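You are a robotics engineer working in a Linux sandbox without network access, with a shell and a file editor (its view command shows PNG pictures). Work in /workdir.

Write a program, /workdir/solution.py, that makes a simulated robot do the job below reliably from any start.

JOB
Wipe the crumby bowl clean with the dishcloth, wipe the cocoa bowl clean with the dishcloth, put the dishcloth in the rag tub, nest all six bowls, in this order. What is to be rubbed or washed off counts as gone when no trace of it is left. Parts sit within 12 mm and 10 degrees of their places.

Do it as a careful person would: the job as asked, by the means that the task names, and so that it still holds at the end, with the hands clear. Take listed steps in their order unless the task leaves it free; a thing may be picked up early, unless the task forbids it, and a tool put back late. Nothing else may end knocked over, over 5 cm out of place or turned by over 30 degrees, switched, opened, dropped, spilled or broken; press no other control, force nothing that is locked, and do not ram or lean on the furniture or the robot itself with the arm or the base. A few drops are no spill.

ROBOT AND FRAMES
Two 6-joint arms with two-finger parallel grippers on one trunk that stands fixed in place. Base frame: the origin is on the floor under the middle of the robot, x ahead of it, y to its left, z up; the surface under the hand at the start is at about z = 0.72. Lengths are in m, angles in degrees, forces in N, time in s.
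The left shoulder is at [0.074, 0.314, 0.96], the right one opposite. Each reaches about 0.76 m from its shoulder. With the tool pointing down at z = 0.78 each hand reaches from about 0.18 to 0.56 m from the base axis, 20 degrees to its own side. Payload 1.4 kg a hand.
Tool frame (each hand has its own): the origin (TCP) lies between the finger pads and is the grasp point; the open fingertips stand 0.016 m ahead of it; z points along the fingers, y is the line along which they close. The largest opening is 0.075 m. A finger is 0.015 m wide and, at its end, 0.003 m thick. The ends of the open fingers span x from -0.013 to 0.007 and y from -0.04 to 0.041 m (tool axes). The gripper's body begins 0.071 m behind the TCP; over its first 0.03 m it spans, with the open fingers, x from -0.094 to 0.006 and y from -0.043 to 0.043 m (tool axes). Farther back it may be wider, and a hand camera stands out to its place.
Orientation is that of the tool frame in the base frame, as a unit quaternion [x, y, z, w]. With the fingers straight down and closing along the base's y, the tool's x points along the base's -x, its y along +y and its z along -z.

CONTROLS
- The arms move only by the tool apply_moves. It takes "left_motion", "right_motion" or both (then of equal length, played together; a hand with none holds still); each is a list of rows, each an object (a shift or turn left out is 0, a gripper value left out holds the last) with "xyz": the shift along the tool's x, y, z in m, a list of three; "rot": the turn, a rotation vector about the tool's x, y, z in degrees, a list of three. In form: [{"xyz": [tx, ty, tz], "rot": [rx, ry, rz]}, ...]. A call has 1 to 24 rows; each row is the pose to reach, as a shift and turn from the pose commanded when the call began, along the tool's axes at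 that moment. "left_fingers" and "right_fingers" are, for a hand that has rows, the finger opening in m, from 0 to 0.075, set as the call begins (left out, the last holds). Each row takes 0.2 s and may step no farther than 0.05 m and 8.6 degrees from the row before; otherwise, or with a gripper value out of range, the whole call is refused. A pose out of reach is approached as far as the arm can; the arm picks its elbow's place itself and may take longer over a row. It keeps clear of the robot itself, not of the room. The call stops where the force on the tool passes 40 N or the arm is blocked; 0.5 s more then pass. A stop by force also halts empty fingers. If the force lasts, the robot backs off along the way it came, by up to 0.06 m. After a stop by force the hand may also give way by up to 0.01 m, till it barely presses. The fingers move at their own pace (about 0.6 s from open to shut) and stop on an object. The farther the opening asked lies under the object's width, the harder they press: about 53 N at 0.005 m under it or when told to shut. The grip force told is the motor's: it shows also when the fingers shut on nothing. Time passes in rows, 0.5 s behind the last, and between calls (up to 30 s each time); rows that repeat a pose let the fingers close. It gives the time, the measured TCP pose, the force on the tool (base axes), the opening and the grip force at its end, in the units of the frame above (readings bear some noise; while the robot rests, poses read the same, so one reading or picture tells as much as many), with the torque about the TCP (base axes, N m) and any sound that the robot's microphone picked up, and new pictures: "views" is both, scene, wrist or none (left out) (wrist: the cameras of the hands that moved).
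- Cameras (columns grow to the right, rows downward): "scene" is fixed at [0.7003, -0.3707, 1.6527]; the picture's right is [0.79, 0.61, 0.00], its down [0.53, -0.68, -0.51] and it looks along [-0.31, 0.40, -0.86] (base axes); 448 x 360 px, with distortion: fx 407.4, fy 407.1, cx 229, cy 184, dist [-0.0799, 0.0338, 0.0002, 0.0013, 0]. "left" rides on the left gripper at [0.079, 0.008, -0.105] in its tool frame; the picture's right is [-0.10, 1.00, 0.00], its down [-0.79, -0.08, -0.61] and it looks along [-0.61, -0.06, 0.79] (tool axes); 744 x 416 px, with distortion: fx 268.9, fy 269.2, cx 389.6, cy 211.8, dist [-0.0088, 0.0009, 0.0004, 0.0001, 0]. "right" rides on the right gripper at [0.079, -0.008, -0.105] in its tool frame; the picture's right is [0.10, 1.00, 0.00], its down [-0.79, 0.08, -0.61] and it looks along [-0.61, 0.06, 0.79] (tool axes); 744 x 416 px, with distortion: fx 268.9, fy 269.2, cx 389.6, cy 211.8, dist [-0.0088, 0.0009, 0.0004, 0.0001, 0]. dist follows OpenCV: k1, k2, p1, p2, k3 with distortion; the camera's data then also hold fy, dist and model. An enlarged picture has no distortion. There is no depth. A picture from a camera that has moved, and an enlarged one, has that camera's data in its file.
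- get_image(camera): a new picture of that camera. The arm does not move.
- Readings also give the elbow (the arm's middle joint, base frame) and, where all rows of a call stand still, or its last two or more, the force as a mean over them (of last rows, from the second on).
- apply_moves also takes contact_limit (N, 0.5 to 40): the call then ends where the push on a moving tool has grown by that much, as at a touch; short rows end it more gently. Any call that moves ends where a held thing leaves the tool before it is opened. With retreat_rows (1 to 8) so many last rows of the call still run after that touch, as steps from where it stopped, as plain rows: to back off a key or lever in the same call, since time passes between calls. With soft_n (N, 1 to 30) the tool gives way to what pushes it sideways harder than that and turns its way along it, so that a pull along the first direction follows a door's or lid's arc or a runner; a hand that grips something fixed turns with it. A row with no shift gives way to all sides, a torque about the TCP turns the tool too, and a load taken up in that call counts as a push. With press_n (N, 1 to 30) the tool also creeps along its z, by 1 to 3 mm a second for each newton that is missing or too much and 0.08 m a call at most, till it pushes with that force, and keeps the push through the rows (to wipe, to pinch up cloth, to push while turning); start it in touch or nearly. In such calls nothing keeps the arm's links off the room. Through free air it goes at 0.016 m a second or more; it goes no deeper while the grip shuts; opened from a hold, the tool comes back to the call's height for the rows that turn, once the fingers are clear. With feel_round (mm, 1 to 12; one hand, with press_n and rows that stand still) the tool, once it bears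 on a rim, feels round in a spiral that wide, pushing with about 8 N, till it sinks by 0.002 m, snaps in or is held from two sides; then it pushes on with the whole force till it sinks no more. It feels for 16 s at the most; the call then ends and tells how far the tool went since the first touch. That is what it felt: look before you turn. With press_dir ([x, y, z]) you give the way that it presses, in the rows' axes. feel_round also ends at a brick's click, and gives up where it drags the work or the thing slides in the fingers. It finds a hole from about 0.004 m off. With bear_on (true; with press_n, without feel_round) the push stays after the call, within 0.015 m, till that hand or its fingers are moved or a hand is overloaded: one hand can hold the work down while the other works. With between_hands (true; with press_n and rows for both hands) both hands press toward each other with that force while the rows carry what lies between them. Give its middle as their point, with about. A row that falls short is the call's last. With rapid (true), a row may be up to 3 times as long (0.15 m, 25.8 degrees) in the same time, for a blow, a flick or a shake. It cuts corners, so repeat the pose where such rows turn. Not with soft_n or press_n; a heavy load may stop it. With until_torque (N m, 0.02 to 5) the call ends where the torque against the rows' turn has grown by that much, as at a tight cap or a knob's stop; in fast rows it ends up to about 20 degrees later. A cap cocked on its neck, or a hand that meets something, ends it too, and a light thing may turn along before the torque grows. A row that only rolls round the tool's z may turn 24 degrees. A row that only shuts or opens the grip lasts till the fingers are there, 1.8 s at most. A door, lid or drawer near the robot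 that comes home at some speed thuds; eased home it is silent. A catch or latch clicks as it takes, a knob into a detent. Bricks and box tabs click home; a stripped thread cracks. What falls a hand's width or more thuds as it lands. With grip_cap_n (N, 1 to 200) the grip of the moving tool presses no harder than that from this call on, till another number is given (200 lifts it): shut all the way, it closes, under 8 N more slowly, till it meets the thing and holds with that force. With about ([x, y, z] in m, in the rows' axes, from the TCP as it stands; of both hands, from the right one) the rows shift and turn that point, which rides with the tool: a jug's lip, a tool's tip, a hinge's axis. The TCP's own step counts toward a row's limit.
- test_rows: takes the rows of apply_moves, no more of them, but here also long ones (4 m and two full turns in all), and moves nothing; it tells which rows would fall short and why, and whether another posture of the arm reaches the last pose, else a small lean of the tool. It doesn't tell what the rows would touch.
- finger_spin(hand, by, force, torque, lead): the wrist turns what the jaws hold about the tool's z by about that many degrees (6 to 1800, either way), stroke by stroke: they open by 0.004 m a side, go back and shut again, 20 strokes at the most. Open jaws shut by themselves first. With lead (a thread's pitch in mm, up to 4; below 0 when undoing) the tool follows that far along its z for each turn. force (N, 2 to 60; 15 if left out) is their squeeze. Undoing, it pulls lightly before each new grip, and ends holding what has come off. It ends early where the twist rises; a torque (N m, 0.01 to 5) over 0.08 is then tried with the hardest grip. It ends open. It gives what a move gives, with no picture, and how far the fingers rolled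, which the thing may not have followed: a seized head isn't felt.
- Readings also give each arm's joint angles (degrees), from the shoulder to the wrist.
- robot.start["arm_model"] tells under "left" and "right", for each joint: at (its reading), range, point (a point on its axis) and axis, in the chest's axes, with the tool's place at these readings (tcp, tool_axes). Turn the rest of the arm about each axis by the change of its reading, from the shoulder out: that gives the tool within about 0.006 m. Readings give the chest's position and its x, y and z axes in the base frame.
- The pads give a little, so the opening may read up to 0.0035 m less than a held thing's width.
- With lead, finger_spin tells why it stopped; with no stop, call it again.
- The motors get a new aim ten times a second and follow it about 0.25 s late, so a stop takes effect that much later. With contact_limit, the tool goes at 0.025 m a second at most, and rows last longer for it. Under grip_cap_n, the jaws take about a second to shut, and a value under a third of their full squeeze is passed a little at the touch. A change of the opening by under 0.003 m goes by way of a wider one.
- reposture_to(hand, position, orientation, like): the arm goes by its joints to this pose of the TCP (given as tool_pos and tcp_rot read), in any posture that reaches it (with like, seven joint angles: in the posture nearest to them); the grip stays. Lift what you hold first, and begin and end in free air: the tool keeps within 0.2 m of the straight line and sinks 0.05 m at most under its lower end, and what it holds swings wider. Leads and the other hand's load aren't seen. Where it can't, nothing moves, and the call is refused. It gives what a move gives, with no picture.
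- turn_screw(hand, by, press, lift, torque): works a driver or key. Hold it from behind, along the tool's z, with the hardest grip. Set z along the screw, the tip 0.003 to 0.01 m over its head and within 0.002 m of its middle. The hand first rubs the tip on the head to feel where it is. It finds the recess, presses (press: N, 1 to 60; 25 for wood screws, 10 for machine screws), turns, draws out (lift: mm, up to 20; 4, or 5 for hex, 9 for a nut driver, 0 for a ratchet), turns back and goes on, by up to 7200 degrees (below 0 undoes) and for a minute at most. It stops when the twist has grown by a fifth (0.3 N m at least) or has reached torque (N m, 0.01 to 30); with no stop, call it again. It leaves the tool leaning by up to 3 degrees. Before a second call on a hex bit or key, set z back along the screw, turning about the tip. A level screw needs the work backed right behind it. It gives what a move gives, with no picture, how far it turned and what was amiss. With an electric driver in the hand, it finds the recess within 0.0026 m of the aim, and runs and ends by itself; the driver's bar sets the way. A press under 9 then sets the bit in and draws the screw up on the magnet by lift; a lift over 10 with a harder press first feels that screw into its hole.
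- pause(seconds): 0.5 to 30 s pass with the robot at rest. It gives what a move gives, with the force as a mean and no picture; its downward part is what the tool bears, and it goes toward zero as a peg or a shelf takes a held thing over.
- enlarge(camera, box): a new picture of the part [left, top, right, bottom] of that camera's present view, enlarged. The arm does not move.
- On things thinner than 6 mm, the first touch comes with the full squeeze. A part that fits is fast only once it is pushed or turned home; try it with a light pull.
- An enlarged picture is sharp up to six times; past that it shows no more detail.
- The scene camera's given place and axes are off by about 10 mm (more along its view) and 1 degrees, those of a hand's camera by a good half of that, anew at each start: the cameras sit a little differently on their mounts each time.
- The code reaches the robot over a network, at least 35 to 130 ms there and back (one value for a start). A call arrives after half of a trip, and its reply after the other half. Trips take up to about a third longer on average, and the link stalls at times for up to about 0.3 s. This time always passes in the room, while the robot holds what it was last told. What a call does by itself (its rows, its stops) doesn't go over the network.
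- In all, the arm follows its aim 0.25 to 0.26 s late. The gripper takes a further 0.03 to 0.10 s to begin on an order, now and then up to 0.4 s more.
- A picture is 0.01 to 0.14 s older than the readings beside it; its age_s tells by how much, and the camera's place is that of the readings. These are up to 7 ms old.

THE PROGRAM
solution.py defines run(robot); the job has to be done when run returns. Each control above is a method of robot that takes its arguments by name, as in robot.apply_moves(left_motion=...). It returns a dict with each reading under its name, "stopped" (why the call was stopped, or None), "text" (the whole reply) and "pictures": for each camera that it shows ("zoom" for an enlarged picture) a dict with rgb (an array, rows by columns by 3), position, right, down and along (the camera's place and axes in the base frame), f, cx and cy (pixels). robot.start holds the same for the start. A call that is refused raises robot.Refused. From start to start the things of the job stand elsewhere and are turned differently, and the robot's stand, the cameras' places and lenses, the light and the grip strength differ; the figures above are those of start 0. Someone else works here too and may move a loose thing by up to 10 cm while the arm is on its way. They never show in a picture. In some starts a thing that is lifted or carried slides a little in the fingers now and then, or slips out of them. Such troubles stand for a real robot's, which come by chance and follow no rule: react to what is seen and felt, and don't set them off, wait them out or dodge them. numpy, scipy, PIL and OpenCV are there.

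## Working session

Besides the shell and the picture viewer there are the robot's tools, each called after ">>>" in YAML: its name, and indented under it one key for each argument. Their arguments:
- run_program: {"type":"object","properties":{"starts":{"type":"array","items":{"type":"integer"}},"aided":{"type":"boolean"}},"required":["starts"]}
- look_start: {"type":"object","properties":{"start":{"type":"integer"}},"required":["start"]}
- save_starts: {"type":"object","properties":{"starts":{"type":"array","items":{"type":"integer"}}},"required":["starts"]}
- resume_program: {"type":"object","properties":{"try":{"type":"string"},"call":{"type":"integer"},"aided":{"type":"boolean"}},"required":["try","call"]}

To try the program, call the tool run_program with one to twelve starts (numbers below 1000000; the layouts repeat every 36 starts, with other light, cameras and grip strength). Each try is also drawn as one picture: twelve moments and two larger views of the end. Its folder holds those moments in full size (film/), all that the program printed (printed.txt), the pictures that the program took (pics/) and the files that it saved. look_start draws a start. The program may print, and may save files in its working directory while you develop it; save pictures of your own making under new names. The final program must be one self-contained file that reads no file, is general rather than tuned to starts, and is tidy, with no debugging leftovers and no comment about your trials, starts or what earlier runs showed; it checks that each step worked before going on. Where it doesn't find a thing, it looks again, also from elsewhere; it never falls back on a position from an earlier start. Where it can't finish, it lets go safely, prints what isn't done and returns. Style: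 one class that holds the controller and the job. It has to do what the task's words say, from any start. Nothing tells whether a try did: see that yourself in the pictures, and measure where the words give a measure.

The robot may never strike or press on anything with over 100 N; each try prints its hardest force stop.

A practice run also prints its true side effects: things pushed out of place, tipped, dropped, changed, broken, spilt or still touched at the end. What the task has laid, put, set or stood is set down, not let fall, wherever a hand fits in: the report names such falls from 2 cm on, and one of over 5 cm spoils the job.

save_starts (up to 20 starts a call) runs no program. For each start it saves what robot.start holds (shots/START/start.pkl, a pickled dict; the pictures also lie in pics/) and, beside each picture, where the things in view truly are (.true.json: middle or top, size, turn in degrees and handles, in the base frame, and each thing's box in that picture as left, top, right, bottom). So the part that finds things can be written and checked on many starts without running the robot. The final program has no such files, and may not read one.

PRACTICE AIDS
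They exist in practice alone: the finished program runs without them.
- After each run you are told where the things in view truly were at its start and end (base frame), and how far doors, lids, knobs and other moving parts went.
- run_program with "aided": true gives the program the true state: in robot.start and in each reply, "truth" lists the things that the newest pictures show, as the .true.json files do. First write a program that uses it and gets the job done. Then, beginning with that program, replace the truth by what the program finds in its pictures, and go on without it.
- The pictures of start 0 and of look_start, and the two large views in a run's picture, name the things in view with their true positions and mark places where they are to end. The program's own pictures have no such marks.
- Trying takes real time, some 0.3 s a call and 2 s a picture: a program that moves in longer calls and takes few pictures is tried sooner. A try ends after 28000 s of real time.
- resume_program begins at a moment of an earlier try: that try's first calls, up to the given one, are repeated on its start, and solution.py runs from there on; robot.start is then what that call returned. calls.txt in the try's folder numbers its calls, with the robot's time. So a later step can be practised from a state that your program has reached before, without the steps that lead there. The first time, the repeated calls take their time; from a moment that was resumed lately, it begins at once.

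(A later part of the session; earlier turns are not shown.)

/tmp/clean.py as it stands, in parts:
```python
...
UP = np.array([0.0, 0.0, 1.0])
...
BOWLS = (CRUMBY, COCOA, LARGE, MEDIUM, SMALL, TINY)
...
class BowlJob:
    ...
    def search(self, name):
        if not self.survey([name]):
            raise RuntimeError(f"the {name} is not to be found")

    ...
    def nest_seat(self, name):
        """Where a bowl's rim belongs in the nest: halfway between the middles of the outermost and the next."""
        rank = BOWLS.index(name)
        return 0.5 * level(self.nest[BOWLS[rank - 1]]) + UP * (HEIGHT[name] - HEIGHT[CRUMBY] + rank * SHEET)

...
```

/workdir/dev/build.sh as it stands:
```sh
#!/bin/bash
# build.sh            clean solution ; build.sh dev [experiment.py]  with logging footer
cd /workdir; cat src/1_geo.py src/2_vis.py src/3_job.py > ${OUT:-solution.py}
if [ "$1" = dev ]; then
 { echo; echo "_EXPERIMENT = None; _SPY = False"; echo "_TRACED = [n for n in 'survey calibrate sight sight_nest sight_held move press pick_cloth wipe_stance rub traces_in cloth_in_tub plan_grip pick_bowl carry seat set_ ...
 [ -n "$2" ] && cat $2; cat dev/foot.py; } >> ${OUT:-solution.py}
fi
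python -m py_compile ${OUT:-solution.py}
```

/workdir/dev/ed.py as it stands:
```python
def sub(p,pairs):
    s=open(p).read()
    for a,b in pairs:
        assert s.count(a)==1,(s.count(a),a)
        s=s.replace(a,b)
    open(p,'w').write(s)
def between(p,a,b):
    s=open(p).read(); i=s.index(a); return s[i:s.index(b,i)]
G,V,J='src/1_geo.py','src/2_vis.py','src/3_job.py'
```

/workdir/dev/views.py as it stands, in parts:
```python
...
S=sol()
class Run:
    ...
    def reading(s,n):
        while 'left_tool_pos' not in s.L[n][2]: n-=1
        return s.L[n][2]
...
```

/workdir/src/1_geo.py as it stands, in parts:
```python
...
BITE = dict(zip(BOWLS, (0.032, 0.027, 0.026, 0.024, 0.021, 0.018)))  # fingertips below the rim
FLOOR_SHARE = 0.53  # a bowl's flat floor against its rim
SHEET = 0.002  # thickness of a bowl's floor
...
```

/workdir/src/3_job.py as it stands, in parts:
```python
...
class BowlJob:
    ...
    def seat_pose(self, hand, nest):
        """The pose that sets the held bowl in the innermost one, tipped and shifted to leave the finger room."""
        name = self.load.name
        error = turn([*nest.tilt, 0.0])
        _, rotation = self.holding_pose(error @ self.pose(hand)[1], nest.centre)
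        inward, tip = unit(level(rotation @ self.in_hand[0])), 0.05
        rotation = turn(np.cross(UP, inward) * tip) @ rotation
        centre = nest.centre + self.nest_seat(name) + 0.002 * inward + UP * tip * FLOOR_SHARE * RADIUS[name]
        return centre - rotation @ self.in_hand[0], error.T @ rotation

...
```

>>> run_program:
  starts: [46,53,59,51,67]
  aided: true

```text
start 46: the program ran to its end; ended at 285 s after 204 calls; force stops 0; side effects: none; picture: runs/016_start46/film.png
truly, at the start (base frame, m): dishcloth middle [0.265, -0.348, 0.725]; crumby bowl middle [0.413, 0.04, 0.75], turned -90.0 degrees; cocoa bowl middle [0.275, -0.171, 0.747], turned -91.0 degrees; rag tub top [0.488, -0.174, 0.724], turned -92.0 degrees; prep bowl middle [0.245, 0.251, 0.745], turned -91.0 degrees; prep bowl middle [0.539, 0.369, 0.743], turned -71.0 degrees; prep bowl middle [0.277, 0.472, 0.74], turned -134.0 degrees; prep bowl middle [0.207, 0.041, 0.738], turned -85.0 degrees; rag tub middle [0.488, -0.174, 0.758], turned -92.0 degrees
truly, at the end (base frame, m): dishcloth middle [0.484, -0.174, 0.736]; crumby bowl middle [0.415, 0.042, 0.75], turned -90.0 degrees; cocoa bowl middle [0.413, 0.04, 0.749], turned -151.0 degrees; rag tub top [0.488, -0.174, 0.724], turned -92.0 degrees; prep bowl middle [0.414, 0.04, 0.749], turned -75.0 degrees; prep bowl middle [0.415, 0.045, 0.749], turned -74.0 degrees; prep bowl middle [0.417, 0.05, 0.749], turned 125.0 degrees; prep bowl middle [0.413, 0.047, 0.749], turned 5.0 degrees; rag tub middle [0.488, -0.174, 0.758], turned -92.0 degrees
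truly, parts that move: pastry box lid flap turns from 90 (shut) to 0 (open) degrees: 0 at the start, 0 to 0 on the way, 0 at the end; pastry box left lid wing turns from 90 (shut) to 0 (open) degrees: 0 at the start, 0 to 0 on the way, 0 at the end; pastry box lid turns from 90 (shut) to 0 (open) degrees: 0 at the start, 0 to 0 on the way, 0 at the end; pastry box right lid wing turns from 90 (shut) to 0 (open) degrees: 0 at the start, 0 to 0 on the way, 0 at the end
All steps are done.

start 53: the program ran to its end; ended at 297 s after 203 calls; force stops 0; side effects: none; picture: runs/016_start53/film.png
truly, at the start (base frame, m): dishcloth middle [0.265, -0.448, 0.725]; crumby bowl middle [0.413, -0.06, 0.75], turned -90.0 degrees; cocoa bowl middle [0.282, -0.26, 0.747], turned -90.0 degrees; rag tub top [0.493, -0.35, 0.724], turned -115.0 degrees; prep bowl middle [0.269, 0.149, 0.745], turned -93.0 degrees; prep bowl middle [0.549, 0.166, 0.743], turned -78.0 degrees; prep bowl middle [0.344, 0.335, 0.74], turned 71.0 degrees; prep bowl middle [0.23, -0.071, 0.738], turned -113.0 degrees; rag tub middle [0.493, -0.35, 0.758], turned -115.0 degrees; empty tray trolley middle [0.45, 0.77, 0.937], turned 0.0 degrees
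truly, at the end (base frame, m): dishcloth middle [0.495, -0.349, 0.737]; crumby bowl middle [0.456, -0.072, 0.75], turned -89.0 degrees; cocoa bowl middle [0.458, -0.069, 0.749], turned -90.0 degrees; rag tub top [0.493, -0.35, 0.724], turned -115.0 degrees; prep bowl middle [0.456, -0.069, 0.749], turned -107.0 degrees; prep bowl middle [0.458, -0.075, 0.749], turned -85.0 degrees; prep bowl middle [0.457, -0.079, 0.749], turned 22.0 degrees; prep bowl middle [0.454, -0.076, 0.749], turned 144.0 degrees; rag tub middle [0.493, -0.35, 0.758], turned -115.0 degrees
truly, parts that move: pastry box lid flap turns from 90 (shut) to 0 (open) degrees: 0 at the start, 0 to 0 on the way, 0 at the end; pastry box left lid wing turns from 90 (shut) to 0 (open) degrees: 0 at the start, 0 to 0 on the way, 0 at the end; pastry box lid turns from 90 (shut) to 0 (open) degrees: 0 at the start, 0 to 0 on the way, 0 at the end; pastry box right lid wing turns from 90 (shut) to 0 (open) degrees: 0 at the start, 0 to 0 on the way, 0 at the end
All steps are done.

start 59: the program ran to its end; ended at 306 s after 201 calls; force stops 0; side effects: none; picture: runs/016_start59/film.png
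truly, at the start (base frame, m): dishcloth middle [0.265, -0.298, 0.725]; crumby bowl middle [0.413, 0.09, 0.75], turned -90.0 degrees; cocoa bowl middle [0.282, -0.11, 0.747], turned -90.0 degrees; rag tub top [0.522, -0.224, 0.724], turned -105.0 degrees; prep bowl middle [0.255, 0.286, 0.745], turned -94.0 degrees; prep bowl middle [0.535, 0.41, 0.743], turned 154.0 degrees; prep bowl middle [0.265, 0.464, 0.74], turned 103.0 degrees; prep bowl middle [0.221, 0.111, 0.738], turned -112.0 degrees; rag tub middle [0.522, -0.224, 0.758], turned -105.0 degrees
truly, at the end (base frame, m): dishcloth middle [0.52, -0.222, 0.737]; crumby bowl middle [0.45, 0.115, 0.75], turned -89.0 degrees; cocoa bowl middle [0.451, 0.119, 0.749], turned -106.0 degrees; rag tub top [0.522, -0.224, 0.724], turned -105.0 degrees; prep bowl middle [0.449, 0.113, 0.749], turned -62.0 degrees; prep bowl middle [0.451, 0.116, 0.749], turned 120.0 degrees; prep bowl middle [0.453, 0.12, 0.749], turned 41.0 degrees; prep bowl middle [0.452, 0.119, 0.749], turned -13.0 degrees; rag tub middle [0.522, -0.224, 0.758], turned -105.0 degrees; pastry box lid flap middle [0.37, -0.591, 0.721], turned to 0.0 degrees (shut 90.0, open 0.0)
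truly, parts that move: pastry box lid flap turns from 90 (shut) to 0 (open) degrees: 0 at the start, 0 to 0 on the way, 0 at the end; pastry box left lid wing turns from 90 (shut) to 0 (open) degrees: 0 at the start, 0 to 0 on the way, 0 at the end; pastry box lid turns from 90 (shut) to 0 (open) degrees: 0 at the start, 0 to 0 on the way, 0 at the end; pastry box right lid wing turns from 90 (shut) to 0 (open) degrees: 0 at the start, 0 to 0 on the way, 0 at the end
All steps are done.

start 51: the program ran to its end; ended at 293 s after 207 calls; force stops 0; side effects: none; picture: runs/016_start51/film.png
truly, at the start (base frame, m): dishcloth middle [0.265, -0.298, 0.725]; crumby bowl middle [0.413, 0.09, 0.75], turned -90.0 degrees; cocoa bowl middle [0.264, -0.125, 0.747], turned -93.0 degrees; rag tub top [0.513, -0.143, 0.724], turned -67.0 degrees; prep bowl middle [0.316, 0.339, 0.745], turned -90.0 degrees; prep bowl middle [0.511, 0.351, 0.743], turned 100.0 degrees; prep bowl middle [0.305, 0.496, 0.74], turned -177.0 degrees; prep bowl middle [0.228, 0.092, 0.738], turned -75.0 degrees; rag tub middle [0.513, -0.143, 0.758], turned -67.0 degrees
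truly, at the end (base frame, m): dishcloth middle [0.519, -0.142, 0.737]; crumby bowl middle [0.433, 0.08, 0.75], turned -77.0 degrees; cocoa bowl middle [0.438, 0.083, 0.749], turned -169.0 degrees; rag tub top [0.513, -0.143, 0.724], turned -67.0 degrees; prep bowl middle [0.438, 0.08, 0.749], turned -150.0 degrees; prep bowl middle [0.436, 0.084, 0.749], turned 105.0 degrees; prep bowl middle [0.435, 0.09, 0.749], turned 130.0 degrees; prep bowl middle [0.433, 0.085, 0.749], turned 57.0 degrees; rag tub middle [0.513, -0.143, 0.758], turned -67.0 degrees; pastry box lid flap middle [0.37, -0.591, 0.721], turned to 0.0 degrees (shut 90.0, open 0.0)
truly, parts that move: pastry box lid flap turns from 90 (shut) to 0 (open) degrees: 0 at the start, 0 to 0 on the way, 0 at the end; pastry box lid turns from 90 (shut) to 0 (open) degrees: 0 at the start, 0 to 0 on the way, 0 at the end; pastry box left lid wing turns from 90 (shut) to 0 (open) degrees: 0 at the start, 0 to 0 on the way, 0 at the end; pastry box right lid wing turns from 90 (shut) to 0 (open) degrees: 0 at the start, 0 to 0 on the way, 0 at the end
All steps are done.

start 67: the program ran to its end; ended at 286 s after 197 calls; force stops 0; side effects: none; picture: runs/016_start67/film.png
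truly, at the start (base frame, m): dishcloth middle [0.265, -0.348, 0.725]; crumby bowl middle [0.413, 0.04, 0.75], turned -90.0 degrees; cocoa bowl middle [0.269, -0.183, 0.747], turned -92.0 degrees; rag tub top [0.509, -0.25, 0.724], turned -108.0 degrees; prep bowl middle [0.269, 0.245, 0.745], turned -87.0 degrees; prep bowl middle [0.474, 0.261, 0.743], turned -95.0 degrees; prep bowl middle [0.267, 0.433, 0.74], turned 147.0 degrees; prep bowl middle [0.209, 0.036, 0.738], turned -82.0 degrees; rag tub middle [0.509, -0.25, 0.758], turned -108.0 degrees
truly, at the end (base frame, m): dishcloth middle [0.509, -0.25, 0.736]; crumby bowl middle [0.414, 0.039, 0.75], turned -90.0 degrees; cocoa bowl middle [0.415, 0.044, 0.749], turned -94.0 degrees; rag tub top [0.509, -0.25, 0.724], turned -108.0 degrees; prep bowl middle [0.413, 0.041, 0.749], turned -78.0 degrees; prep bowl middle [0.416, 0.041, 0.749], turned -98.0 degrees; prep bowl middle [0.419, 0.045, 0.749], turned 69.0 degrees; prep bowl middle [0.415, 0.044, 0.749], turned 2.0 degrees; rag tub middle [0.509, -0.25, 0.758], turned -108.0 degrees
truly, parts that move: pastry box lid flap turns from 90 (shut) to 0 (open) degrees: 0 at the start, 0 to 0 on the way, 0 at the end; pastry box left lid wing turns from 90 (shut) to 0 (open) degrees: 0 at the start, 0 to 0 on the way, 0 at the end; pastry box lid turns from 90 (shut) to 0 (open) degrees: 0 at the start, 0 to 0 on the way, 0 at the end; pastry box right lid wing turns from 90 (shut) to 0 (open) degrees: 0 at the start, 0 to 0 on the way, 0 at the end
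All steps are done.
```

View /workdir/runs/016_start53/film.png

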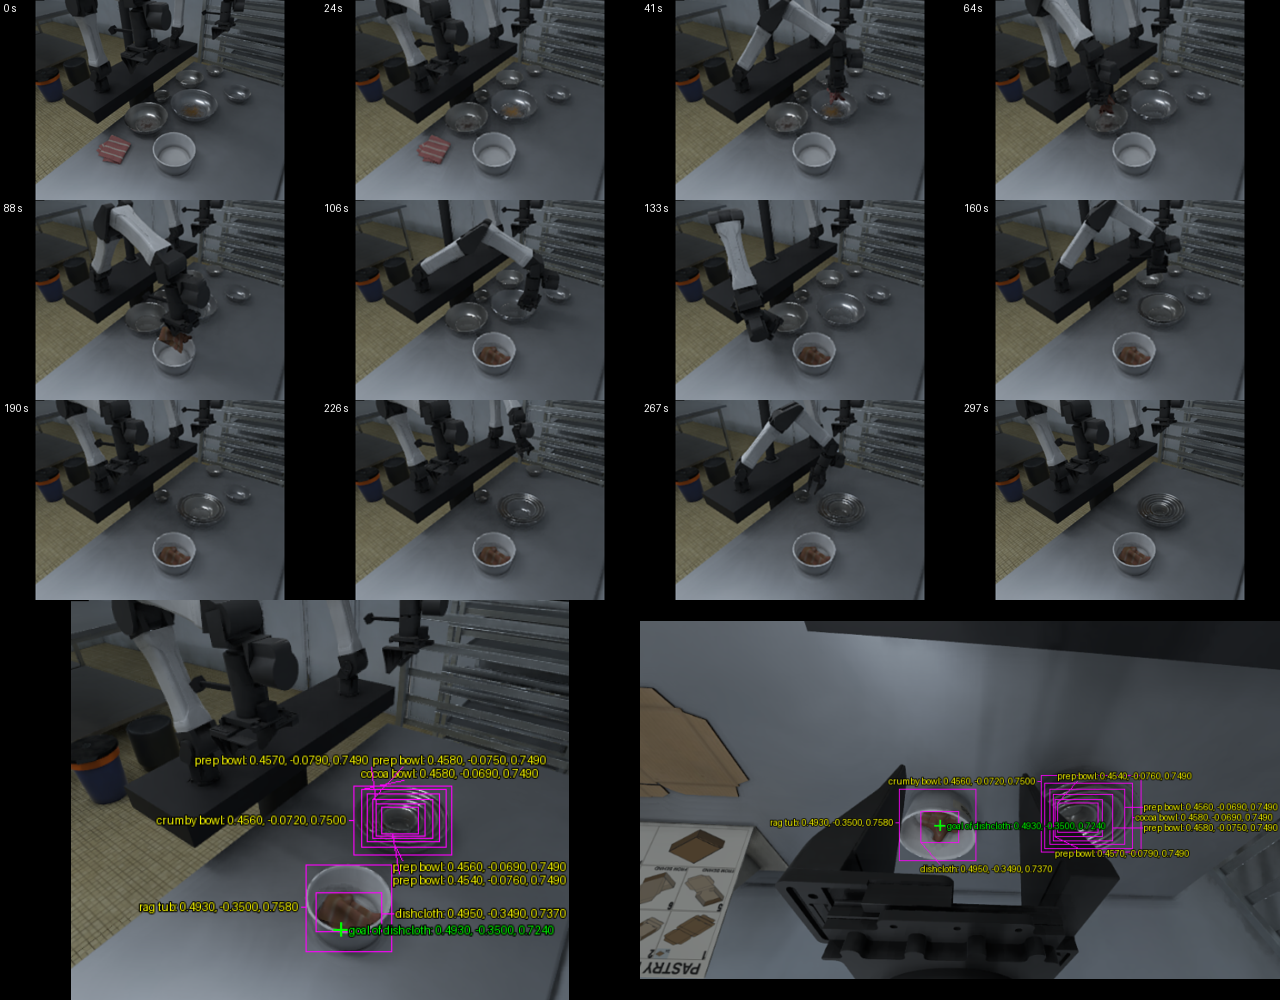

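```bash
cd /workdir; for s in 46 53 59 51 67; do echo == $s; grep "read_nest\|nudge\|!!\|SOUND\|transfer\|put_aside\|search\|rub\|traces_in\|cpu" runs/016_start$s/dbg.txt | cut -c1-200; done
```

```text
== 46
21-29 t58 rub right crumby bowl -> True 
29-32 t61 traces_in crumby bowl 0 -> ([], True) 
34-41 t81 rub right cocoa bowl -> True 
41-44 t83 traces_in cocoa bowl 0 -> ([], True) 
53-76 t127 transfer cocoa bowl -> True 
78-78 t128 read_nest cocoa bowl -> True [7, 14] TRUE [0.415, 0.042] [4, 12, 2]t2
78-84 t137 nudge cocoa bowl -> None TRUE [0.415, 0.042] [-3, -3, -1]t0
86-86 t138 read_nest cocoa bowl -> True [-4, -4] TRUE [0.415, 0.042] [-3, -3, -1]t0
86-110 t170 transfer large prep bowl -> True 
112-112 t171 read_nest large prep bowl -> True [-4, -2] [-4, -6] TRUE [0.415, 0.042] [-2, -2, -1]t0 [-2, -6, -1]t0
112-118 t179 nudge large prep bowl -> None TRUE [0.415, 0.042] [-2, -2, -1]t0 [1, -1, -1]t0
120-120 t180 read_nest large prep bowl -> True [-3, -2] [-1, -1] TRUE [0.415, 0.042] [-2, -2, -1]t0 [1, -1, -1]t0
120-145 t210 transfer medium prep bowl -> True 
147-147 t212 read_nest medium prep bowl -> True [-3, -1] [-3, -3] [-2, 3] TRUE [0.415, 0.042] [-2, -2, -1]t0 [-2, -3, -1]t0 [0, 2, -1]t0
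147-152 t220 transfer small prep bowl -> False 
152-175 t246 transfer small prep bowl -> True 
177-177 t248 read_nest small prep bowl -> True [-3, -1] [-3, -2] [-3, 2] [0, 4] TRUE [0.415, 0.042] [-2, -2, -1]t0 [-2, -3, -1]t0 [-2, 0, -1]t0 [2, 3, -1]t0
177-201 t279 transfer tiny prep bowl -> True 
203-203 t281 read_nest tiny prep bowl -> True [-4, -2] [-3, -2] [-3, 2] [-1, 7] [-4, 4] TRUE [0.415, 0.042] [-2, -2, -1]t0 [-1, -2, -1]t0 [0, 3, -1]t0 [2, 8, -1]t0 [-2, 5, -1]t0
cpu 52
== 53
21-29 t58 rub right crumby bowl -> True 
29-32 t61 traces_in crumby bowl 0 -> ([], True) 
34-41 t81 rub right cocoa bowl -> True 
41-44 t83 traces_in cocoa bowl 0 -> ([], True) 
53-59 t110 nudge crumby bowl -> None TRUE [0.436, -0.059] 
61-67 t124 nudge crumby bowl -> None TRUE [0.455, -0.072] 
69-91 t154 transfer cocoa bowl -> True 
93-93 t156 read_nest cocoa bowl -> True [0, 4] TRUE [0.456, -0.072] [2, 4, -1]t0
93-117 t185 transfer large prep bowl -> True 
119-119 t187 read_nest large prep bowl -> True [1, 2] [-3, 6] TRUE [0.456, -0.072] [2, 3, -1]t0 [-1, 7, -1]t0
119-145 t218 transfer medium prep bowl -> True 
147-147 t220 read_nest medium prep bowl -> True [0, 2] [-2, 3] [0, 0] TRUE [0.456, -0.072] [2, 3, -1]t0 [0, 5, -1]t0 [3, 0, -1]t0
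147-173 t252 transfer small prep bowl -> True 
175-175 t255 read_nest small prep bowl -> True [3, 4] [1, 6] [-2, 3] [0, 1] TRUE [0.456, -0.072] [2, 3, -1]t0 [0, 4, -1]t0 [-3, 1, -1]t0 [0, -1, -1]t0
175-200 t291 transfer tiny prep bowl -> True 
202-202 t293 read_nest tiny prep bowl -> True [1, 2] [-2, 2] [0, -3] [-1, -8] [-4, -5] TRUE [0.456, -0.072] [2, 3, -1]t0 [0, 3, -1]t0 [2, -3, -1]t0 [1, -7, -1]t0 [-2, -4, -1]t0
cpu 50
== 59
21-29 t62 rub right crumby bowl -> True 
29-32 t65 traces_in crumby bowl 0 -> ([], True) 
34-41 t86 rub right cocoa bowl -> True 
41-44 t88 traces_in cocoa bowl 0 -> ([], True) 
53-60 t119 nudge crumby bowl -> None TRUE [0.431, 0.103] 
62-69 t131 nudge crumby bowl -> None TRUE [0.45, 0.116] 
71-96 t165 transfer cocoa bowl -> True 
98-98 t167 read_nest cocoa bowl -> True [-3, 2] TRUE [0.45, 0.115] [0, 4, -1]t0
98-122 t200 transfer large prep bowl -> True 
124-124 t202 read_nest large prep bowl -> True [0, 3] [-2, -1] TRUE [0.45, 0.115] [1, 4, -1]t0 [0, -1, -1]t0
124-147 t231 transfer medium prep bowl -> True 
149-149 t233 read_nest medium prep bowl -> True [0, 4] [-3, -1] [-2, 4] TRUE [0.45, 0.115] [1, 4, -1]t0 [-1, -2, -1]t0 [0, 3, -1]t0
149-173 t265 transfer small prep bowl -> True 
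175-175 t266 read_nest small prep bowl -> True [-1, 3] [-3, -2] [-2, -3] [1, 0] TRUE [0.45, 0.115] [1, 4, -1]t0 [-1, -2, -1]t0 [0, -3, -1]t0 [3, 0, -1]t0
175-198 t300 transfer tiny prep bowl -> True 
200-200 t302 read_nest tiny prep bowl -> True [-1, 3] [-3, -2] [-1, 0] [1, 4] [0, 4] TRUE [0.45, 0.115] [1, 4, -1]t0 [-1, -2, -1]t0 [1, 1, -1]t0 [3, 5, -1]t0 [2, 4, -1]t0
cpu 51
== 51
21-29 t58 rub right crumby bowl -> True 
29-32 t60 traces_in crumby bowl 0 -> ([], True) 
34-41 t79 rub right cocoa bowl -> True 
41-47 t85 traces_in cocoa bowl 0 -> ([], True) 
56-80 t130 transfer cocoa bowl -> True 
82-82 t132 read_nest cocoa bowl -> True [2, 4] TRUE [0.433, 0.08] [4, 5, -1]t0
82-108 t164 transfer large prep bowl -> True 
110-110 t166 read_nest large prep bowl -> True [4, 4] [10, -2] TRUE [0.433, 0.08] [5, 3, -1]t0 [12, -6, 2]t3
110-116 t175 nudge large prep bowl -> None TRUE [0.433, 0.08] [5, 3, -1]t0 [6, 0, -1]t0
118-118 t176 read_nest large prep bowl -> True [5, 4] [5, 1] TRUE [0.433, 0.08] [5, 3, -1]t0 [6, 0, -1]t0
118-142 t207 transfer medium prep bowl -> True 
144-144 t209 read_nest medium prep bowl -> True [4, 2] [4, -1] [8, -3] TRUE [0.433, 0.08] [5, 3, -1]t0 [5, 0, -1]t0 [10, -2, -1]t0
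144-151 t221 nudge medium prep bowl -> None TRUE [0.433, 0.08] [5, 3, -1]t0 [5, 0, -1]t0 [6, 1, -1]t0
153-153 t223 read_nest medium prep bowl -> True [5, 4] [5, 2] [6, 2] TRUE [0.433, 0.08] [5, 3, -1]t0 [5, 0, -1]t0 [6, 1, -1]t0
153-176 t253 transfer small prep bowl -> True 
178-178 t254 read_nest small prep bowl -> True [3, 4] [3, 2] [2, 1] [0, 3] TRUE [0.433, 0.08] [5, 3, -1]t0 [5, 0, -1]t0 [4, 0, -1]t0 [2, 3, -1]t0
178-204 t287 transfer tiny prep bowl -> True 
206-206 t289 read_nest tiny prep bowl -> True [3, 3] [3, 1] [1, 5] [0, 9] [-3, 5] TRUE [0.433, 0.08] [5, 3, -1]t0 [5, 0, -1]t0 [3, 4, -1]t0 [2, 10, -1]t0 [0, 5, -1]t0
cpu 51
== 67
29-37 t83 rub right crumby bowl -> True 
37-43 t88 traces_in crumby bowl 0 -> ([], True) 
45-52 t107 rub right cocoa bowl -> True 
52-58 t113 traces_in cocoa bowl 0 -> ([], True) 
67-92 t156 transfer cocoa bowl -> True 
94-94 t158 read_nest cocoa bowl -> True [0, 3] TRUE [0.414, 0.039] [1, 3, -1]t0
94-118 t188 transfer large prep bowl -> True 
120-120 t190 read_nest large prep bowl -> True [1, 5] [0, 5] TRUE [0.414, 0.039] [2, 5, -1]t0 [2, 4, -1]t0
120-143 t217 transfer medium prep bowl -> True 
145-145 t218 read_nest medium prep bowl -> True [2, 5] [-1, 4] [5, 3] TRUE [0.414, 0.039] [1, 5, -1]t0 [-1, 3, -1]t0 [5, 2, -1]t0
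145-168 t248 transfer small prep bowl -> True 
170-170 t250 read_nest small prep bowl -> True [1, 6] [-2, 3] [-2, 2] [2, 3] TRUE [0.414, 0.039] [1, 5, -1]t0 [-1, 2, -1]t0 [0, 0, -1]t0 [4, 2, -1]t0
170-194 t280 transfer tiny prep bowl -> True 
196-196 t282 read_nest tiny prep bowl -> True [0, 5] [-3, 2] [0, 3] [3, 6] [-1, 5] TRUE [0.414, 0.039] [1, 5, -1]t0 [-1, 2, -1]t0 [2, 2, -1]t0 [5, 6, -1]t0 [1, 5, -1]t0
cpu 58
```

```bash
cd /workdir && export OMP_NUM_THREADS=1 && sed -n 1,60p dev/views.py; grep -n "seat_pose\|set_down\|let_go" runs/016_start51/dbg.txt | tail -12 | cut -c1-220
```

```text
"""calibrated views of a logged run"""
import sys,re; sys.path.insert(0,'dev')
from rl import *
from scipy.spatial.transform import Rotation as Rot
S=sol()
class Run:
    def __init__(s,run):
        s.L=load(run); s.dbg=open(f'runs/{run}/dbg.txt').read().split('\n'); s.M={}
        for line in s.dbg:
            m=re.match(r'\S+ \S+ calibrate (\w+) -> None (.*)',line)
            if m: s.M[m[1]]=np.array(eval(m[2]))/1000
    def reading(s,n):
        while 'left_tool_pos' not in s.L[n][2]: n-=1
        return s.L[n][2]
    def view(s,n):
        r=s.L[n][2]; h=next(iter(r['pictures'])); h=s.L[n][1].get('camera',h); q=s.reading(n)
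        pose=(np.array(q[h+'_tool_pos']),Rot.from_quat(q[h+'_tcp_rot']).as_matrix())
        v=S.make_view(pic(r)); v.eye,v.pivot=pose[0]+pose[1]@s.M[h],pose[0]; S.hide_gripper(v,pose,q[h+'_gripper_width']); v.error=np.zeros(3); v.pose=pose; v.hand=h; v.w=q[h+'_gripper_width']
        return v
    def truth(s,n):
        T={}
        for _,_,r in s.L[:n+1]:
            for t in r.get('truth') or []:
                if 'centre' in t and ('bowl' in t['name'] or 'tub' in t['name']): T[min(S.VESSELS,key=lambda k:abs(2*S.RADIUS[k]-t['size'][0]))]=t
        return T
def draw(v,*rims,g=0.7):
    im=(255*(v.rgb/255)**g).astype(np.uint8).copy()
    for k,r in enumerate(rims):
        for p in S.project(v,r).reshape(-1,2)[::2]: cv2.circle(im,tuple(np.round(p).astype(int).tolist()),1,[(255,0,0),(0,255,0),(0,120,255),(255,255,0)][k%4],-1)
    return im
225:166-166 t242 seat_pose left -> fit[431.7, 86.3, 776.9] tilt[0.3, -0.9] s0.83 v0.55 err[-1.3, 6.3, -0.6]
228:168-168 t244 seat_pose left -> fit[428.1, 89.9, 775.9] tilt[0.1, -1.2] s0.79 v0.39 err[-4.9, 9.9, -1.6]
231:170-170 t246 seat_pose left -> fit[428.9, 88.7, 775.7] tilt[-0.3, -2.1] s0.70 v0.45 err[-4.1, 8.7, -1.8]
234:172-172 t248 seat_pose left -> fit[428.4, 90.5, 775.2] tilt[-0.2, -2.1] s0.84 v0.56 err[-4.6, 10.5, -2.3]
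237:174-175 t251 let_go left 0.015 -> None TRUE [0.433, 0.08] [5, 3, -1]t0 [5, 0, -1]t0 [4, 0, 0]t1 [2, 2, 0]t1
239:172-176 t253 set_down left -> None TRUE [0.433, 0.08] [5, 3, -1]t0 [5, 0, -1]t0 [4, 0, -1]t0 [2, 3, -1]t0
262:192-192 t275 seat_pose left -> fit[434.7, 82.6, 781.4] tilt[1.5, -4.6] s0.84 v0.58 err[1.7, 2.6, 3.9]
265:194-194 t277 seat_pose left -> fit[438.6, 82.6, 782.1] tilt[1.1, -4.6] s0.79 v0.50 err[5.6, 2.6, 4.6]
268:196-196 t279 seat_pose left -> fit[438.3, 80.9, 781.7] tilt[0.9, -4.9] s0.81 v0.56 err[5.3, 0.9, 4.2]
271:198-198 t280 seat_pose left -> fit[438.3, 80.3, 781.5] tilt[0.8, -5.0] s0.82 v0.59 err[5.3, 0.3, 4.0]
276:202-203 t285 let_go left 0.016 -> None TRUE [0.433, 0.08] [5, 3, -1]t0 [5, 0, -1]t0 [4, 1, -1]t0 [3, 5, 1]t4 [1, 2, 1]t4
278:198-204 t287 set_down left -> None TRUE [0.433, 0.08] [5, 3, -1]t0 [5, 0, -1]t0 [3, 4, -1]t0 [2, 10, -1]t0 [0, 5, -1]t0
```

```bash
cd /workdir && export OMP_NUM_THREADS=1 && cat > dev/t_push.py <<'E'
"""per placement: offsets along the finger direction (u) and across (v), before / at release / after"""
import sys,re; sys.path.insert(0,'dev')
from views import *
rows={}
for run in sys.argv[1:]:
    R=Run(run)
    def offs(line): return [(np.array(eval(a)),int(t)) for a,t in re.findall(r'(\[[-\d, ]+\])t(\d+)',line)]
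    last=None; rel=None
    for line in R.dbg:
        if 'TRUE' not in line: continue
        o=offs(line)
        if ' let_go ' in line: rel=(o,line); continue
        if ' set_down ' in line and rel and o:
            n=int(rel[1].split()[0].split('-')[1]); h=line.split()[3]; r=R.reading(n-1)
            c=np.array(eval(re.search(r'TRUE (\[.*?\])',line)[1])); u=np.array(r[h+'_tool_pos'][:2])-c; u/=np.linalg.norm(u); v=np.array([-u[1],u[0]])
            k=len(o); f=lambda x:(x[:2]@u,x[:2]@v)
            prev0=f(last[k-2][0]) if last and k>1 and len(last)>=k-1 else (0,0); prev1=f(rel[0][k-2][0]) if k>1 and len(rel[0])==k else (0,0); prev2=f(o[k-2][0]) if k>1 else (0,0)
            new1=f(rel[0][-1][0]); new2=f(o[-1][0])
            rows.setdefault(k,[]).append([prev0[0],prev1[0],prev2[0],prev2[1]-prev0[1],new1[0],new2[0],new2[1],rel[0][-1][1],o[-1][1],rel[0][-1][0][2]])
        last=o
np.set_printoptions(precision=1,suppress=True,linewidth=150)
print('prev: before rel after dv | new: rel after v | tilt rel, after, z')
for k,r in rows.items(): print(S.BOWLS[k]); print(np.array(r)) if len(r)<9 else None; print(' mean',np.mean(r,0),'\n std ',np.std(r,0),'\n max ',np.abs(r).max(0))
E
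python dev/t_push.py 016_start46 016_start53 016_start59 016_start51 016_start67
```

```text
prev: before rel after dv | new: rel after v | tilt rel, after, z
cocoa bowl
[[  0.    0.    0.    0.  -10.3 -10.3  -7.3   2.    2.    2. ]
 [  0.    0.    0.    0.   -4.1  -4.2   1.6   0.    0.   -1. ]
 [  0.    0.    0.    0.   -3.   -3.9  -0.7   0.    0.   -1. ]
 [  0.    0.    0.    0.   -5.6  -6.4  -0.3   1.    0.    1. ]
 [  0.    0.    0.    0.   -2.4  -2.7   1.7   1.    0.    0. ]]
 mean [ 0.   0.   0.   0.  -5.1 -5.5 -1.   0.8  0.4  0.2] 
 std  [0.  0.  0.  0.  2.8 2.7 3.3 0.7 0.8 1.2] 
 max  [ 0.   0.   0.   0.  10.3 10.3  7.3  2.   2.   2. ]
large prep bowl
[[-3.4 -3.3 -2.3 -0.8 -7.2 -6.2  1.1  0.   0.   2. ]
 [-3.5 -3.5 -2.5 -0.2 -8.  -7.1  0.4  0.   0.   0. ]
 [ 4.   4.1  4.1 -1.  -1.  -1.  -0.1  2.   0.   1. ]
 [-6.2 -5.8 -5.8  2.2 -6.5 -5.7 12.1  5.   3.   5. ]
 [ 3.2  3.2  5.3 -0.5  2.2  4.4 -1.   3.   0.   2. ]]
 mean [-1.2 -1.1 -0.2 -0.1 -4.1 -3.1  2.5  2.   0.6  2. ] 
 std  [4.  3.9 4.2 1.2 4.  4.3 4.9 1.9 1.2 1.7] 
 max  [ 6.2  5.8  5.8  2.2  8.   7.1 12.1  5.   3.   5. ]
medium prep bowl
[[-0.2  1.2  3.4 -0.1 -3.4 -1.2 -1.6  1.   0.   2. ]
 [ 6.5  2.1  4.3  0.1 -2.9 -1.5 -2.6  0.   0.  -1. ]
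 [ 0.6  0.6  2.   0.1 -3.3 -1.9 -2.3  0.   0.  -1. ]
 [-3.7 -3.1 -3.1  0.8 -7.7 -7.7 -6.6  0.   0.  -1. ]
 [-1.5  0.3  1.3  1.3 -5.8 -4.7 -2.6  0.   0.   0. ]]
 mean [ 0.3  0.2  1.6  0.5 -4.6 -3.4 -3.1  0.2  0.  -0.2] 
 std  [3.4 1.8 2.6 0.5 1.9 2.5 1.8 0.4 0.  1.2] 
 max  [6.5 3.1 4.3 1.3 7.7 7.7 6.6 1.  0.  2. ]
small prep bowl
[[-0.9 -0.4  1.8  0.9 -4.4 -3.1 -1.8  0.   0.  -1. ]
 [-2.9 -0.7  3.1  0.4 -3.9 -0.2  1.   3.   0.   1. ]
 [-2.6  0.9  2.6  3.1 -1.9 -1.6  2.6  5.   0.   4. ]
 [-5.9 -3.6 -3.6  0.  -2.7 -3.1 -1.9  1.   0.   0. ]
 [-5.1 -0.7  0.  -1.8 -5.  -4.3  1.2  5.   0.   3. ]]
 mean [-3.5 -0.9  0.8  0.5 -3.6 -2.5  0.2  2.8  0.   1.4] 
 std  [1.8 1.5 2.4 1.6 1.1 1.4 1.8 2.  0.  1.9] 
 max  [5.9 3.6 3.6 3.1 5.  4.3 2.6 5.  0.  4. ]
tiny prep bowl
[[ 3.2  5.3  8.2  0.6  2.1  4.7  2.6  3.   0.   0. ]
 [ 1.   5.2  7.1  0.1  0.8  3.6 -2.6  1.   0.   0. ]
 [ 0.4  3.4  5.4  0.7  2.1  4.2 -1.4  2.   0.   4. ]
 [ 3.   4.9 10.  -0.2  2.   5.  -0.1  4.   0.   1. ]
 [ 3.3  5.5  7.4  0.5  1.9  5.   0.9  2.   0.   1. ]]
 mean [ 2.2  4.9  7.6  0.4  1.8  4.5 -0.1  2.4  0.   1.2] 
 std  [1.2 0.8 1.5 0.3 0.5 0.5 1.8 1.  0.  1.5] 
 max  [ 3.3  5.5 10.   0.7  2.1  5.   2.6  4.   0.   4. ]
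```

```bash
cd /workdir && PYTHONPATH=dev python - <<'E'
from ed import *
sub(G,[("FLOOR_SHARE = 0.53","INSET = dict(zip(BOWLS[1:], (0.0, 0.001, 0.0015, 0.002, 0.0065)))  # the finger's room when nesting\nFLOOR_SHARE = 0.53")])
sub(J,[("self.nest_seat(name) + 0.002 * inward + UP","self.nest_seat(name) + INSET[name] * inward + UP")])
E
awk 'length>120' src/*.py; cp -r src src_v6; dev/build.sh dev
```

```text
(no output)
```

>>> run_program:
  starts: [73,74,79,80,81,92,99,107]
  aided: true

```text
start 73: the program ran to its end; ended at 335 s after 221 calls; force stops 0; side effects: none; picture: runs/017_start73/film.png
truly, at the start (base frame, m): dishcloth middle [0.415, -0.398, 0.725]; crumby bowl middle [0.563, -0.01, 0.75], turned -90.0 degrees; cocoa bowl middle [0.423, -0.229, 0.747], turned -86.0 degrees; rag tub top [0.745, -0.249, 0.724], turned -127.0 degrees; prep bowl middle [0.398, 0.196, 0.745], turned -93.0 degrees; prep bowl middle [0.603, 0.244, 0.743], turned 166.0 degrees; prep bowl middle [0.388, 0.411, 0.74], turned 35.0 degrees; prep bowl middle [0.367, -0.025, 0.738], turned -70.0 degrees
truly, at the end (base frame, m): dishcloth middle [0.752, -0.244, 0.737]; crumby bowl middle [0.562, -0.034, 0.75], turned -62.0 degrees; cocoa bowl middle [0.562, -0.031, 0.749], turned -65.0 degrees; rag tub top [0.745, -0.25, 0.724], turned -127.0 degrees; prep bowl middle [0.558, -0.029, 0.749], turned -112.0 degrees; prep bowl middle [0.556, -0.031, 0.749], turned 171.0 degrees; prep bowl middle [0.557, -0.035, 0.749], turned -20.0 degrees; prep bowl middle [0.562, -0.035, 0.749], turned -92.0 degrees
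truly, parts that move: pastry box left lid wing turns from 90 (shut) to 0 (open) degrees: 0 at the start, 0 to 0 on the way, 0 at the end; pastry box lid turns from 90 (shut) to 0 (open) degrees: 0 at the start, 0 to 0 on the way, 0 at the end; pastry box lid flap turns from 90 (shut) to 0 (open) degrees: 0 at the start, 0 to 0 on the way, 0 at the end; pastry box right lid wing turns from 90 (shut) to 0 (open) degrees: 0 at the start, 0 to 0 on the way, 0 at the end
All steps are done.

start 74: the program ran to its end; ended at 321 s after 214 calls; force stops 0; side effects: none; picture: runs/017_start74/film.png
truly, at the start (base frame, m): dishcloth middle [0.415, -0.398, 0.725]; crumby bowl middle [0.563, -0.01, 0.75], turned -90.0 degrees; cocoa bowl middle [0.421, -0.231, 0.747], turned -93.0 degrees; rag tub top [0.736, -0.295, 0.724], turned -72.0 degrees; prep bowl middle [0.445, 0.186, 0.745], turned -93.0 degrees; prep bowl middle [0.8, 0.214, 0.743], turned -128.0 degrees; prep bowl middle [0.442, 0.38, 0.74], turned -35.0 degrees; prep bowl middle [0.379, 0.024, 0.738], turned -81.0 degrees
truly, at the end (base frame, m): dishcloth middle [0.74, -0.295, 0.737]; crumby bowl middle [0.552, -0.028, 0.75], turned -54.0 degrees; cocoa bowl middle [0.554, -0.024, 0.749], turned -94.0 degrees; rag tub top [0.729, -0.301, 0.724], turned -73.0 degrees; prep bowl middle [0.55, -0.026, 0.749], turned -128.0 degrees; prep bowl middle [0.548, -0.026, 0.749], turned -129.0 degrees; prep bowl middle [0.549, -0.025, 0.749], turned -89.0 degrees; prep bowl middle [0.551, -0.03, 0.749], turned -88.0 degrees
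truly, parts that move: pastry box lid flap turns from 90 (shut) to 0 (open) degrees: 0 at the start, 0 to 0 on the way, 0 at the end; pastry box left lid wing turns from 90 (shut) to 0 (open) degrees: 0 at the start, 0 to 0 on the way, 0 at the end; pastry box lid turns from 90 (shut) to 0 (open) degrees: 0 at the start, 0 to 0 on the way, 0 at the end; pastry box right lid wing turns from 90 (shut) to 0 (open) degrees: 0 at the start, 0 to 0 on the way, 0 at the end
All steps are done.

start 79: the program ran to its end; ended at 435 s after 282 calls; force stops 0; side effects: none; picture: runs/017_start79/film.png
truly, at the start (base frame, m): dishcloth middle [0.415, -0.248, 0.725]; crumby bowl middle [0.563, 0.14, 0.75], turned -90.0 degrees; cocoa bowl middle [0.415, -0.072, 0.747], turned -90.0 degrees; rag tub top [0.683, -0.105, 0.724], turned -103.0 degrees; prep bowl middle [0.398, 0.334, 0.745], turned -90.0 degrees; prep bowl middle [0.663, 0.432, 0.743], turned 167.0 degrees; prep bowl middle [0.476, 0.531, 0.74], turned 166.0 degrees; prep bowl middle [0.38, 0.087, 0.738], turned -92.0 degrees
truly, at the end (base frame, m): dishcloth middle [0.693, -0.102, 0.742]; crumby bowl middle [0.437, 0.15, 0.75], turned -39.0 degrees; cocoa bowl middle [0.44, 0.15, 0.749], turned -86.0 degrees; rag tub top [0.683, -0.105, 0.724], turned -103.0 degrees; prep bowl middle [0.439, 0.151, 0.749], turned -110.0 degrees; prep bowl middle [0.434, 0.151, 0.749], turned 153.0 degrees; prep bowl middle [0.43, 0.149, 0.749], turned 124.0 degrees; prep bowl middle [0.435, 0.15, 0.749], turned -100.0 degrees
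truly, parts that move: pastry box lid flap turns from 90 (shut) to 0 (open) degrees: 0 at the start, 0 to 0 on the way, 0 at the end; pastry box left lid wing turns from 90 (shut) to 0 (open) degrees: 0 at the start, 0 to 0 on the way, 0 at the end; pastry box lid turns from 90 (shut) to 0 (open) degrees: 0 at the start, 0 to 0 on the way, 0 at the end; pastry box right lid wing turns from 90 (shut) to 0 (open) degrees: 0 at the start, 0 to 0 on the way, 0 at the end
All steps are done.

start 80: the program ran to its end; ended at 410 s after 274 calls; force stops 0; side effects: none; picture: runs/017_start80/film.png
truly, at the start (base frame, m): dishcloth middle [0.415, -0.298, 0.725]; crumby bowl middle [0.563, 0.09, 0.75], turned -90.0 degrees; cocoa bowl middle [0.416, -0.116, 0.747], turned -90.0 degrees; rag tub top [0.705, -0.187, 0.724], turned -86.0 degrees; prep bowl middle [0.466, 0.294, 0.745], turned -94.0 degrees; prep bowl middle [0.794, 0.249, 0.743], turned 47.0 degrees; prep bowl middle [0.466, 0.464, 0.74], turned 18.0 degrees; prep bowl middle [0.391, 0.064, 0.738], turned -84.0 degrees
truly, at the end (base frame, m): dishcloth middle [0.716, -0.187, 0.739]; crumby bowl middle [0.489, 0.102, 0.75], turned -73.0 degrees; cocoa bowl middle [0.486, 0.1, 0.749], turned -62.0 degrees; rag tub top [0.705, -0.187, 0.724], turned -86.0 degrees; prep bowl middle [0.492, 0.099, 0.749], turned -105.0 degrees; prep bowl middle [0.487, 0.098, 0.749], turned 47.0 degrees; prep bowl middle [0.483, 0.099, 0.749], turned -27.0 degrees; prep bowl middle [0.487, 0.101, 0.749], turned -56.0 degrees
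truly, parts that move: pastry box lid flap turns from 90 (shut) to 0 (open) degrees: 0 at the start, 0 to 0 on the way, 0 at the end; pastry box left lid wing turns from 90 (shut) to 0 (open) degrees: 0 at the start, 0 to 0 on the way, 0 at the end; pastry box lid turns from 90 (shut) to 0 (open) degrees: 0 at the start, 0 to 0 on the way, 0 at the end; pastry box right lid wing turns from 90 (shut) to 0 (open) degrees: 0 at the start, 0 to 0 on the way, 0 at the end
All steps are done.

start 81: the program ran to its end; ended at 315 s after 215 calls; force stops 0; side effects: none; picture: runs/017_start81/film.png
truly, at the start (base frame, m): dishcloth middle [0.415, -0.398, 0.725]; crumby bowl middle [0.563, -0.01, 0.75], turned -90.0 degrees; cocoa bowl middle [0.429, -0.219, 0.747], turned -91.0 degrees; rag tub top [0.71, -0.314, 0.724], turned -85.0 degrees; prep bowl middle [0.419, 0.203, 0.745], turned -100.0 degrees; prep bowl middle [0.652, 0.218, 0.743], turned 5.0 degrees; prep bowl middle [0.478, 0.397, 0.74], turned 115.0 degrees; prep bowl middle [0.372, 0.021, 0.738], turned -85.0 degrees; empty tray trolley middle [0.6, 0.82, 0.937], turned 0.0 degrees
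truly, at the end (base frame, m): dishcloth middle [0.717, -0.319, 0.74]; crumby bowl middle [0.565, -0.009, 0.75], turned -90.0 degrees; cocoa bowl middle [0.562, -0.007, 0.749], turned -90.0 degrees; rag tub top [0.707, -0.313, 0.724], turned -85.0 degrees; prep bowl middle [0.564, -0.008, 0.749], turned -122.0 degrees; prep bowl middle [0.562, -0.005, 0.749], turned -10.0 degrees; prep bowl middle [0.566, -0.007, 0.749], turned 68.0 degrees; prep bowl middle [0.571, -0.007, 0.749], turned -88.0 degrees
truly, parts that move: pastry box lid flap turns from 90 (shut) to 0 (open) degrees: 0 at the start, 0 to 0 on the way, 0 at the end; pastry box lid turns from 90 (shut) to 0 (open) degrees: 0 at the start, 0 to 0 on the way, 0 at the end; pastry box right lid wing turns from 90 (shut) to 0 (open) degrees: 0 at the start, 0 to 0 on the way, 0 at the end
All steps are done.

start 92: the program ran to its end; ended at 319 s after 207 calls; force stops 0; side effects: none; picture: runs/017_start92/film.png
truly, at the start (base frame, m): dishcloth middle [0.315, -0.398, 0.725]; crumby bowl middle [0.463, -0.01, 0.75], turned -90.0 degrees; cocoa bowl middle [0.319, -0.231, 0.747], turned -92.0 degrees; rag tub top [0.554, -0.258, 0.724], turned -124.0 degrees; prep bowl middle [0.317, 0.185, 0.745], turned -93.0 degrees; prep bowl middle [0.683, 0.168, 0.743], turned 120.0 degrees; prep bowl middle [0.431, 0.372, 0.74], turned -28.0 degrees; prep bowl middle [0.259, -0.049, 0.738], turned -84.0 degrees; rag tub middle [0.554, -0.258, 0.758], turned -124.0 degrees; empty tray trolley middle [0.5, 0.82, 0.937], turned 0.0 degrees
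truly, at the end (base frame, m): dishcloth middle [0.562, -0.253, 0.737]; crumby bowl middle [0.482, -0.031, 0.75], turned -77.0 degrees; cocoa bowl middle [0.483, -0.026, 0.749], turned -136.0 degrees; rag tub top [0.554, -0.258, 0.724], turned -124.0 degrees; prep bowl middle [0.478, -0.029, 0.749], turned -92.0 degrees; prep bowl middle [0.473, -0.032, 0.749], turned 112.0 degrees; prep bowl middle [0.476, -0.037, 0.749], turned -69.0 degrees; prep bowl middle [0.478, -0.032, 0.749], turned -113.0 degrees; rag tub middle [0.554, -0.258, 0.758], turned -124.0 degrees
truly, parts that move: pastry box lid flap turns from 90 (shut) to 0 (open) degrees: 0 at the start, 0 to 0 on the way, 0 at the end; pastry box left lid wing turns from 90 (shut) to 0 (open) degrees: 0 at the start, 0 to 0 on the way, 0 at the end; pastry box lid turns from 90 (shut) to 0 (open) degrees: 0 at the start, 0 to 0 on the way, 0 at the end; pastry box right lid wing turns from 90 (shut) to 0 (open) degrees: 0 at the start, 0 to 0 on the way, 0 at the end
All steps are done.

start 99: the program ran to its end; ended at 381 s after 256 calls; force stops 0; side effects: none; picture: runs/017_start99/film.png
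truly, at the start (base frame, m): dishcloth middle [0.415, -0.298, 0.725]; crumby bowl middle [0.563, 0.09, 0.75], turned -90.0 degrees; cocoa bowl middle [0.432, -0.11, 0.747], turned -90.0 degrees; rag tub top [0.717, -0.195, 0.724], turned -82.0 degrees; prep bowl middle [0.475, 0.299, 0.745], turned -84.0 degrees; prep bowl middle [0.71, 0.307, 0.743], turned -167.0 degrees; prep bowl middle [0.498, 0.496, 0.74], turned 112.0 degrees; prep bowl middle [0.391, 0.128, 0.738], turned -94.0 degrees
truly, at the end (base frame, m): dishcloth middle [0.726, -0.193, 0.742]; crumby bowl middle [0.498, 0.09, 0.75], turned -49.0 degrees; cocoa bowl middle [0.498, 0.096, 0.749], turned -96.0 degrees; rag tub top [0.717, -0.196, 0.724], turned -82.0 degrees; prep bowl middle [0.496, 0.092, 0.749], turned -77.0 degrees; prep bowl middle [0.492, 0.092, 0.749], turned -164.0 degrees; prep bowl middle [0.49, 0.096, 0.749], turned 73.0 degrees; prep bowl middle [0.493, 0.091, 0.749], turned -62.0 degrees
truly, parts that move: pastry box lid flap turns from 90 (shut) to 0 (open) degrees: 0 at the start, 0 to 0 on the way, 0 at the end; pastry box left lid wing turns from 90 (shut) to 0 (open) degrees: 0 at the start, 0 to 0 on the way, 0 at the end; pastry box lid turns from 90 (shut) to 0 (open) degrees: 0 at the start, 0 to 0 on the way, 0 at the end; pastry box right lid wing turns from 90 (shut) to 0 (open) degrees: 0 at the start, 0 to 0 on the way, 0 at the end
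All steps are done.

start 107: the program ran to its end; ended at 404 s after 252 calls; force stops 0; side effects: none; picture: runs/017_start107/film.png
truly, at the start (base frame, m): dishcloth middle [0.415, -0.298, 0.725]; crumby bowl middle [0.563, 0.09, 0.75], turned -90.0 degrees; cocoa bowl middle [0.417, -0.124, 0.747], turned -94.0 degrees; rag tub top [0.618, -0.16, 0.724], turned -90.0 degrees; prep bowl middle [0.416, 0.31, 0.745], turned -89.0 degrees; prep bowl middle [0.625, 0.387, 0.743], turned -113.0 degrees; prep bowl middle [0.418, 0.52, 0.74], turned -150.0 degrees; prep bowl middle [0.371, 0.092, 0.738], turned -110.0 degrees; rag tub middle [0.618, -0.16, 0.758], turned -90.0 degrees
truly, at the end (base frame, m): dishcloth middle [0.62, -0.161, 0.736]; crumby bowl middle [0.499, 0.085, 0.75], turned -66.0 degrees; cocoa bowl middle [0.501, 0.088, 0.749], turned -96.0 degrees; rag tub top [0.618, -0.16, 0.724], turned -90.0 degrees; prep bowl middle [0.504, 0.086, 0.749], turned -83.0 degrees; prep bowl middle [0.501, 0.085, 0.749], turned -110.0 degrees; prep bowl middle [0.5, 0.086, 0.749], turned 162.0 degrees; prep bowl middle [0.503, 0.082, 0.749], turned -92.0 degrees
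truly, parts that move: pastry box lid flap turns from 90 (shut) to 0 (open) degrees: 0 at the start, 0 to 0 on the way, 0 at the end; pastry box left lid wing turns from 90 (shut) to 0 (open) degrees: 0 at the start, 0 to 0 on the way, 0 at the end; pastry box lid turns from 90 (shut) to 0 (open) degrees: 0 at the start, 0 to 0 on the way, 0 at the end; pastry box right lid wing turns from 90 (shut) to 0 (open) degrees: 0 at the start, 0 to 0 on the way, 0 at the end
All steps are done.
```

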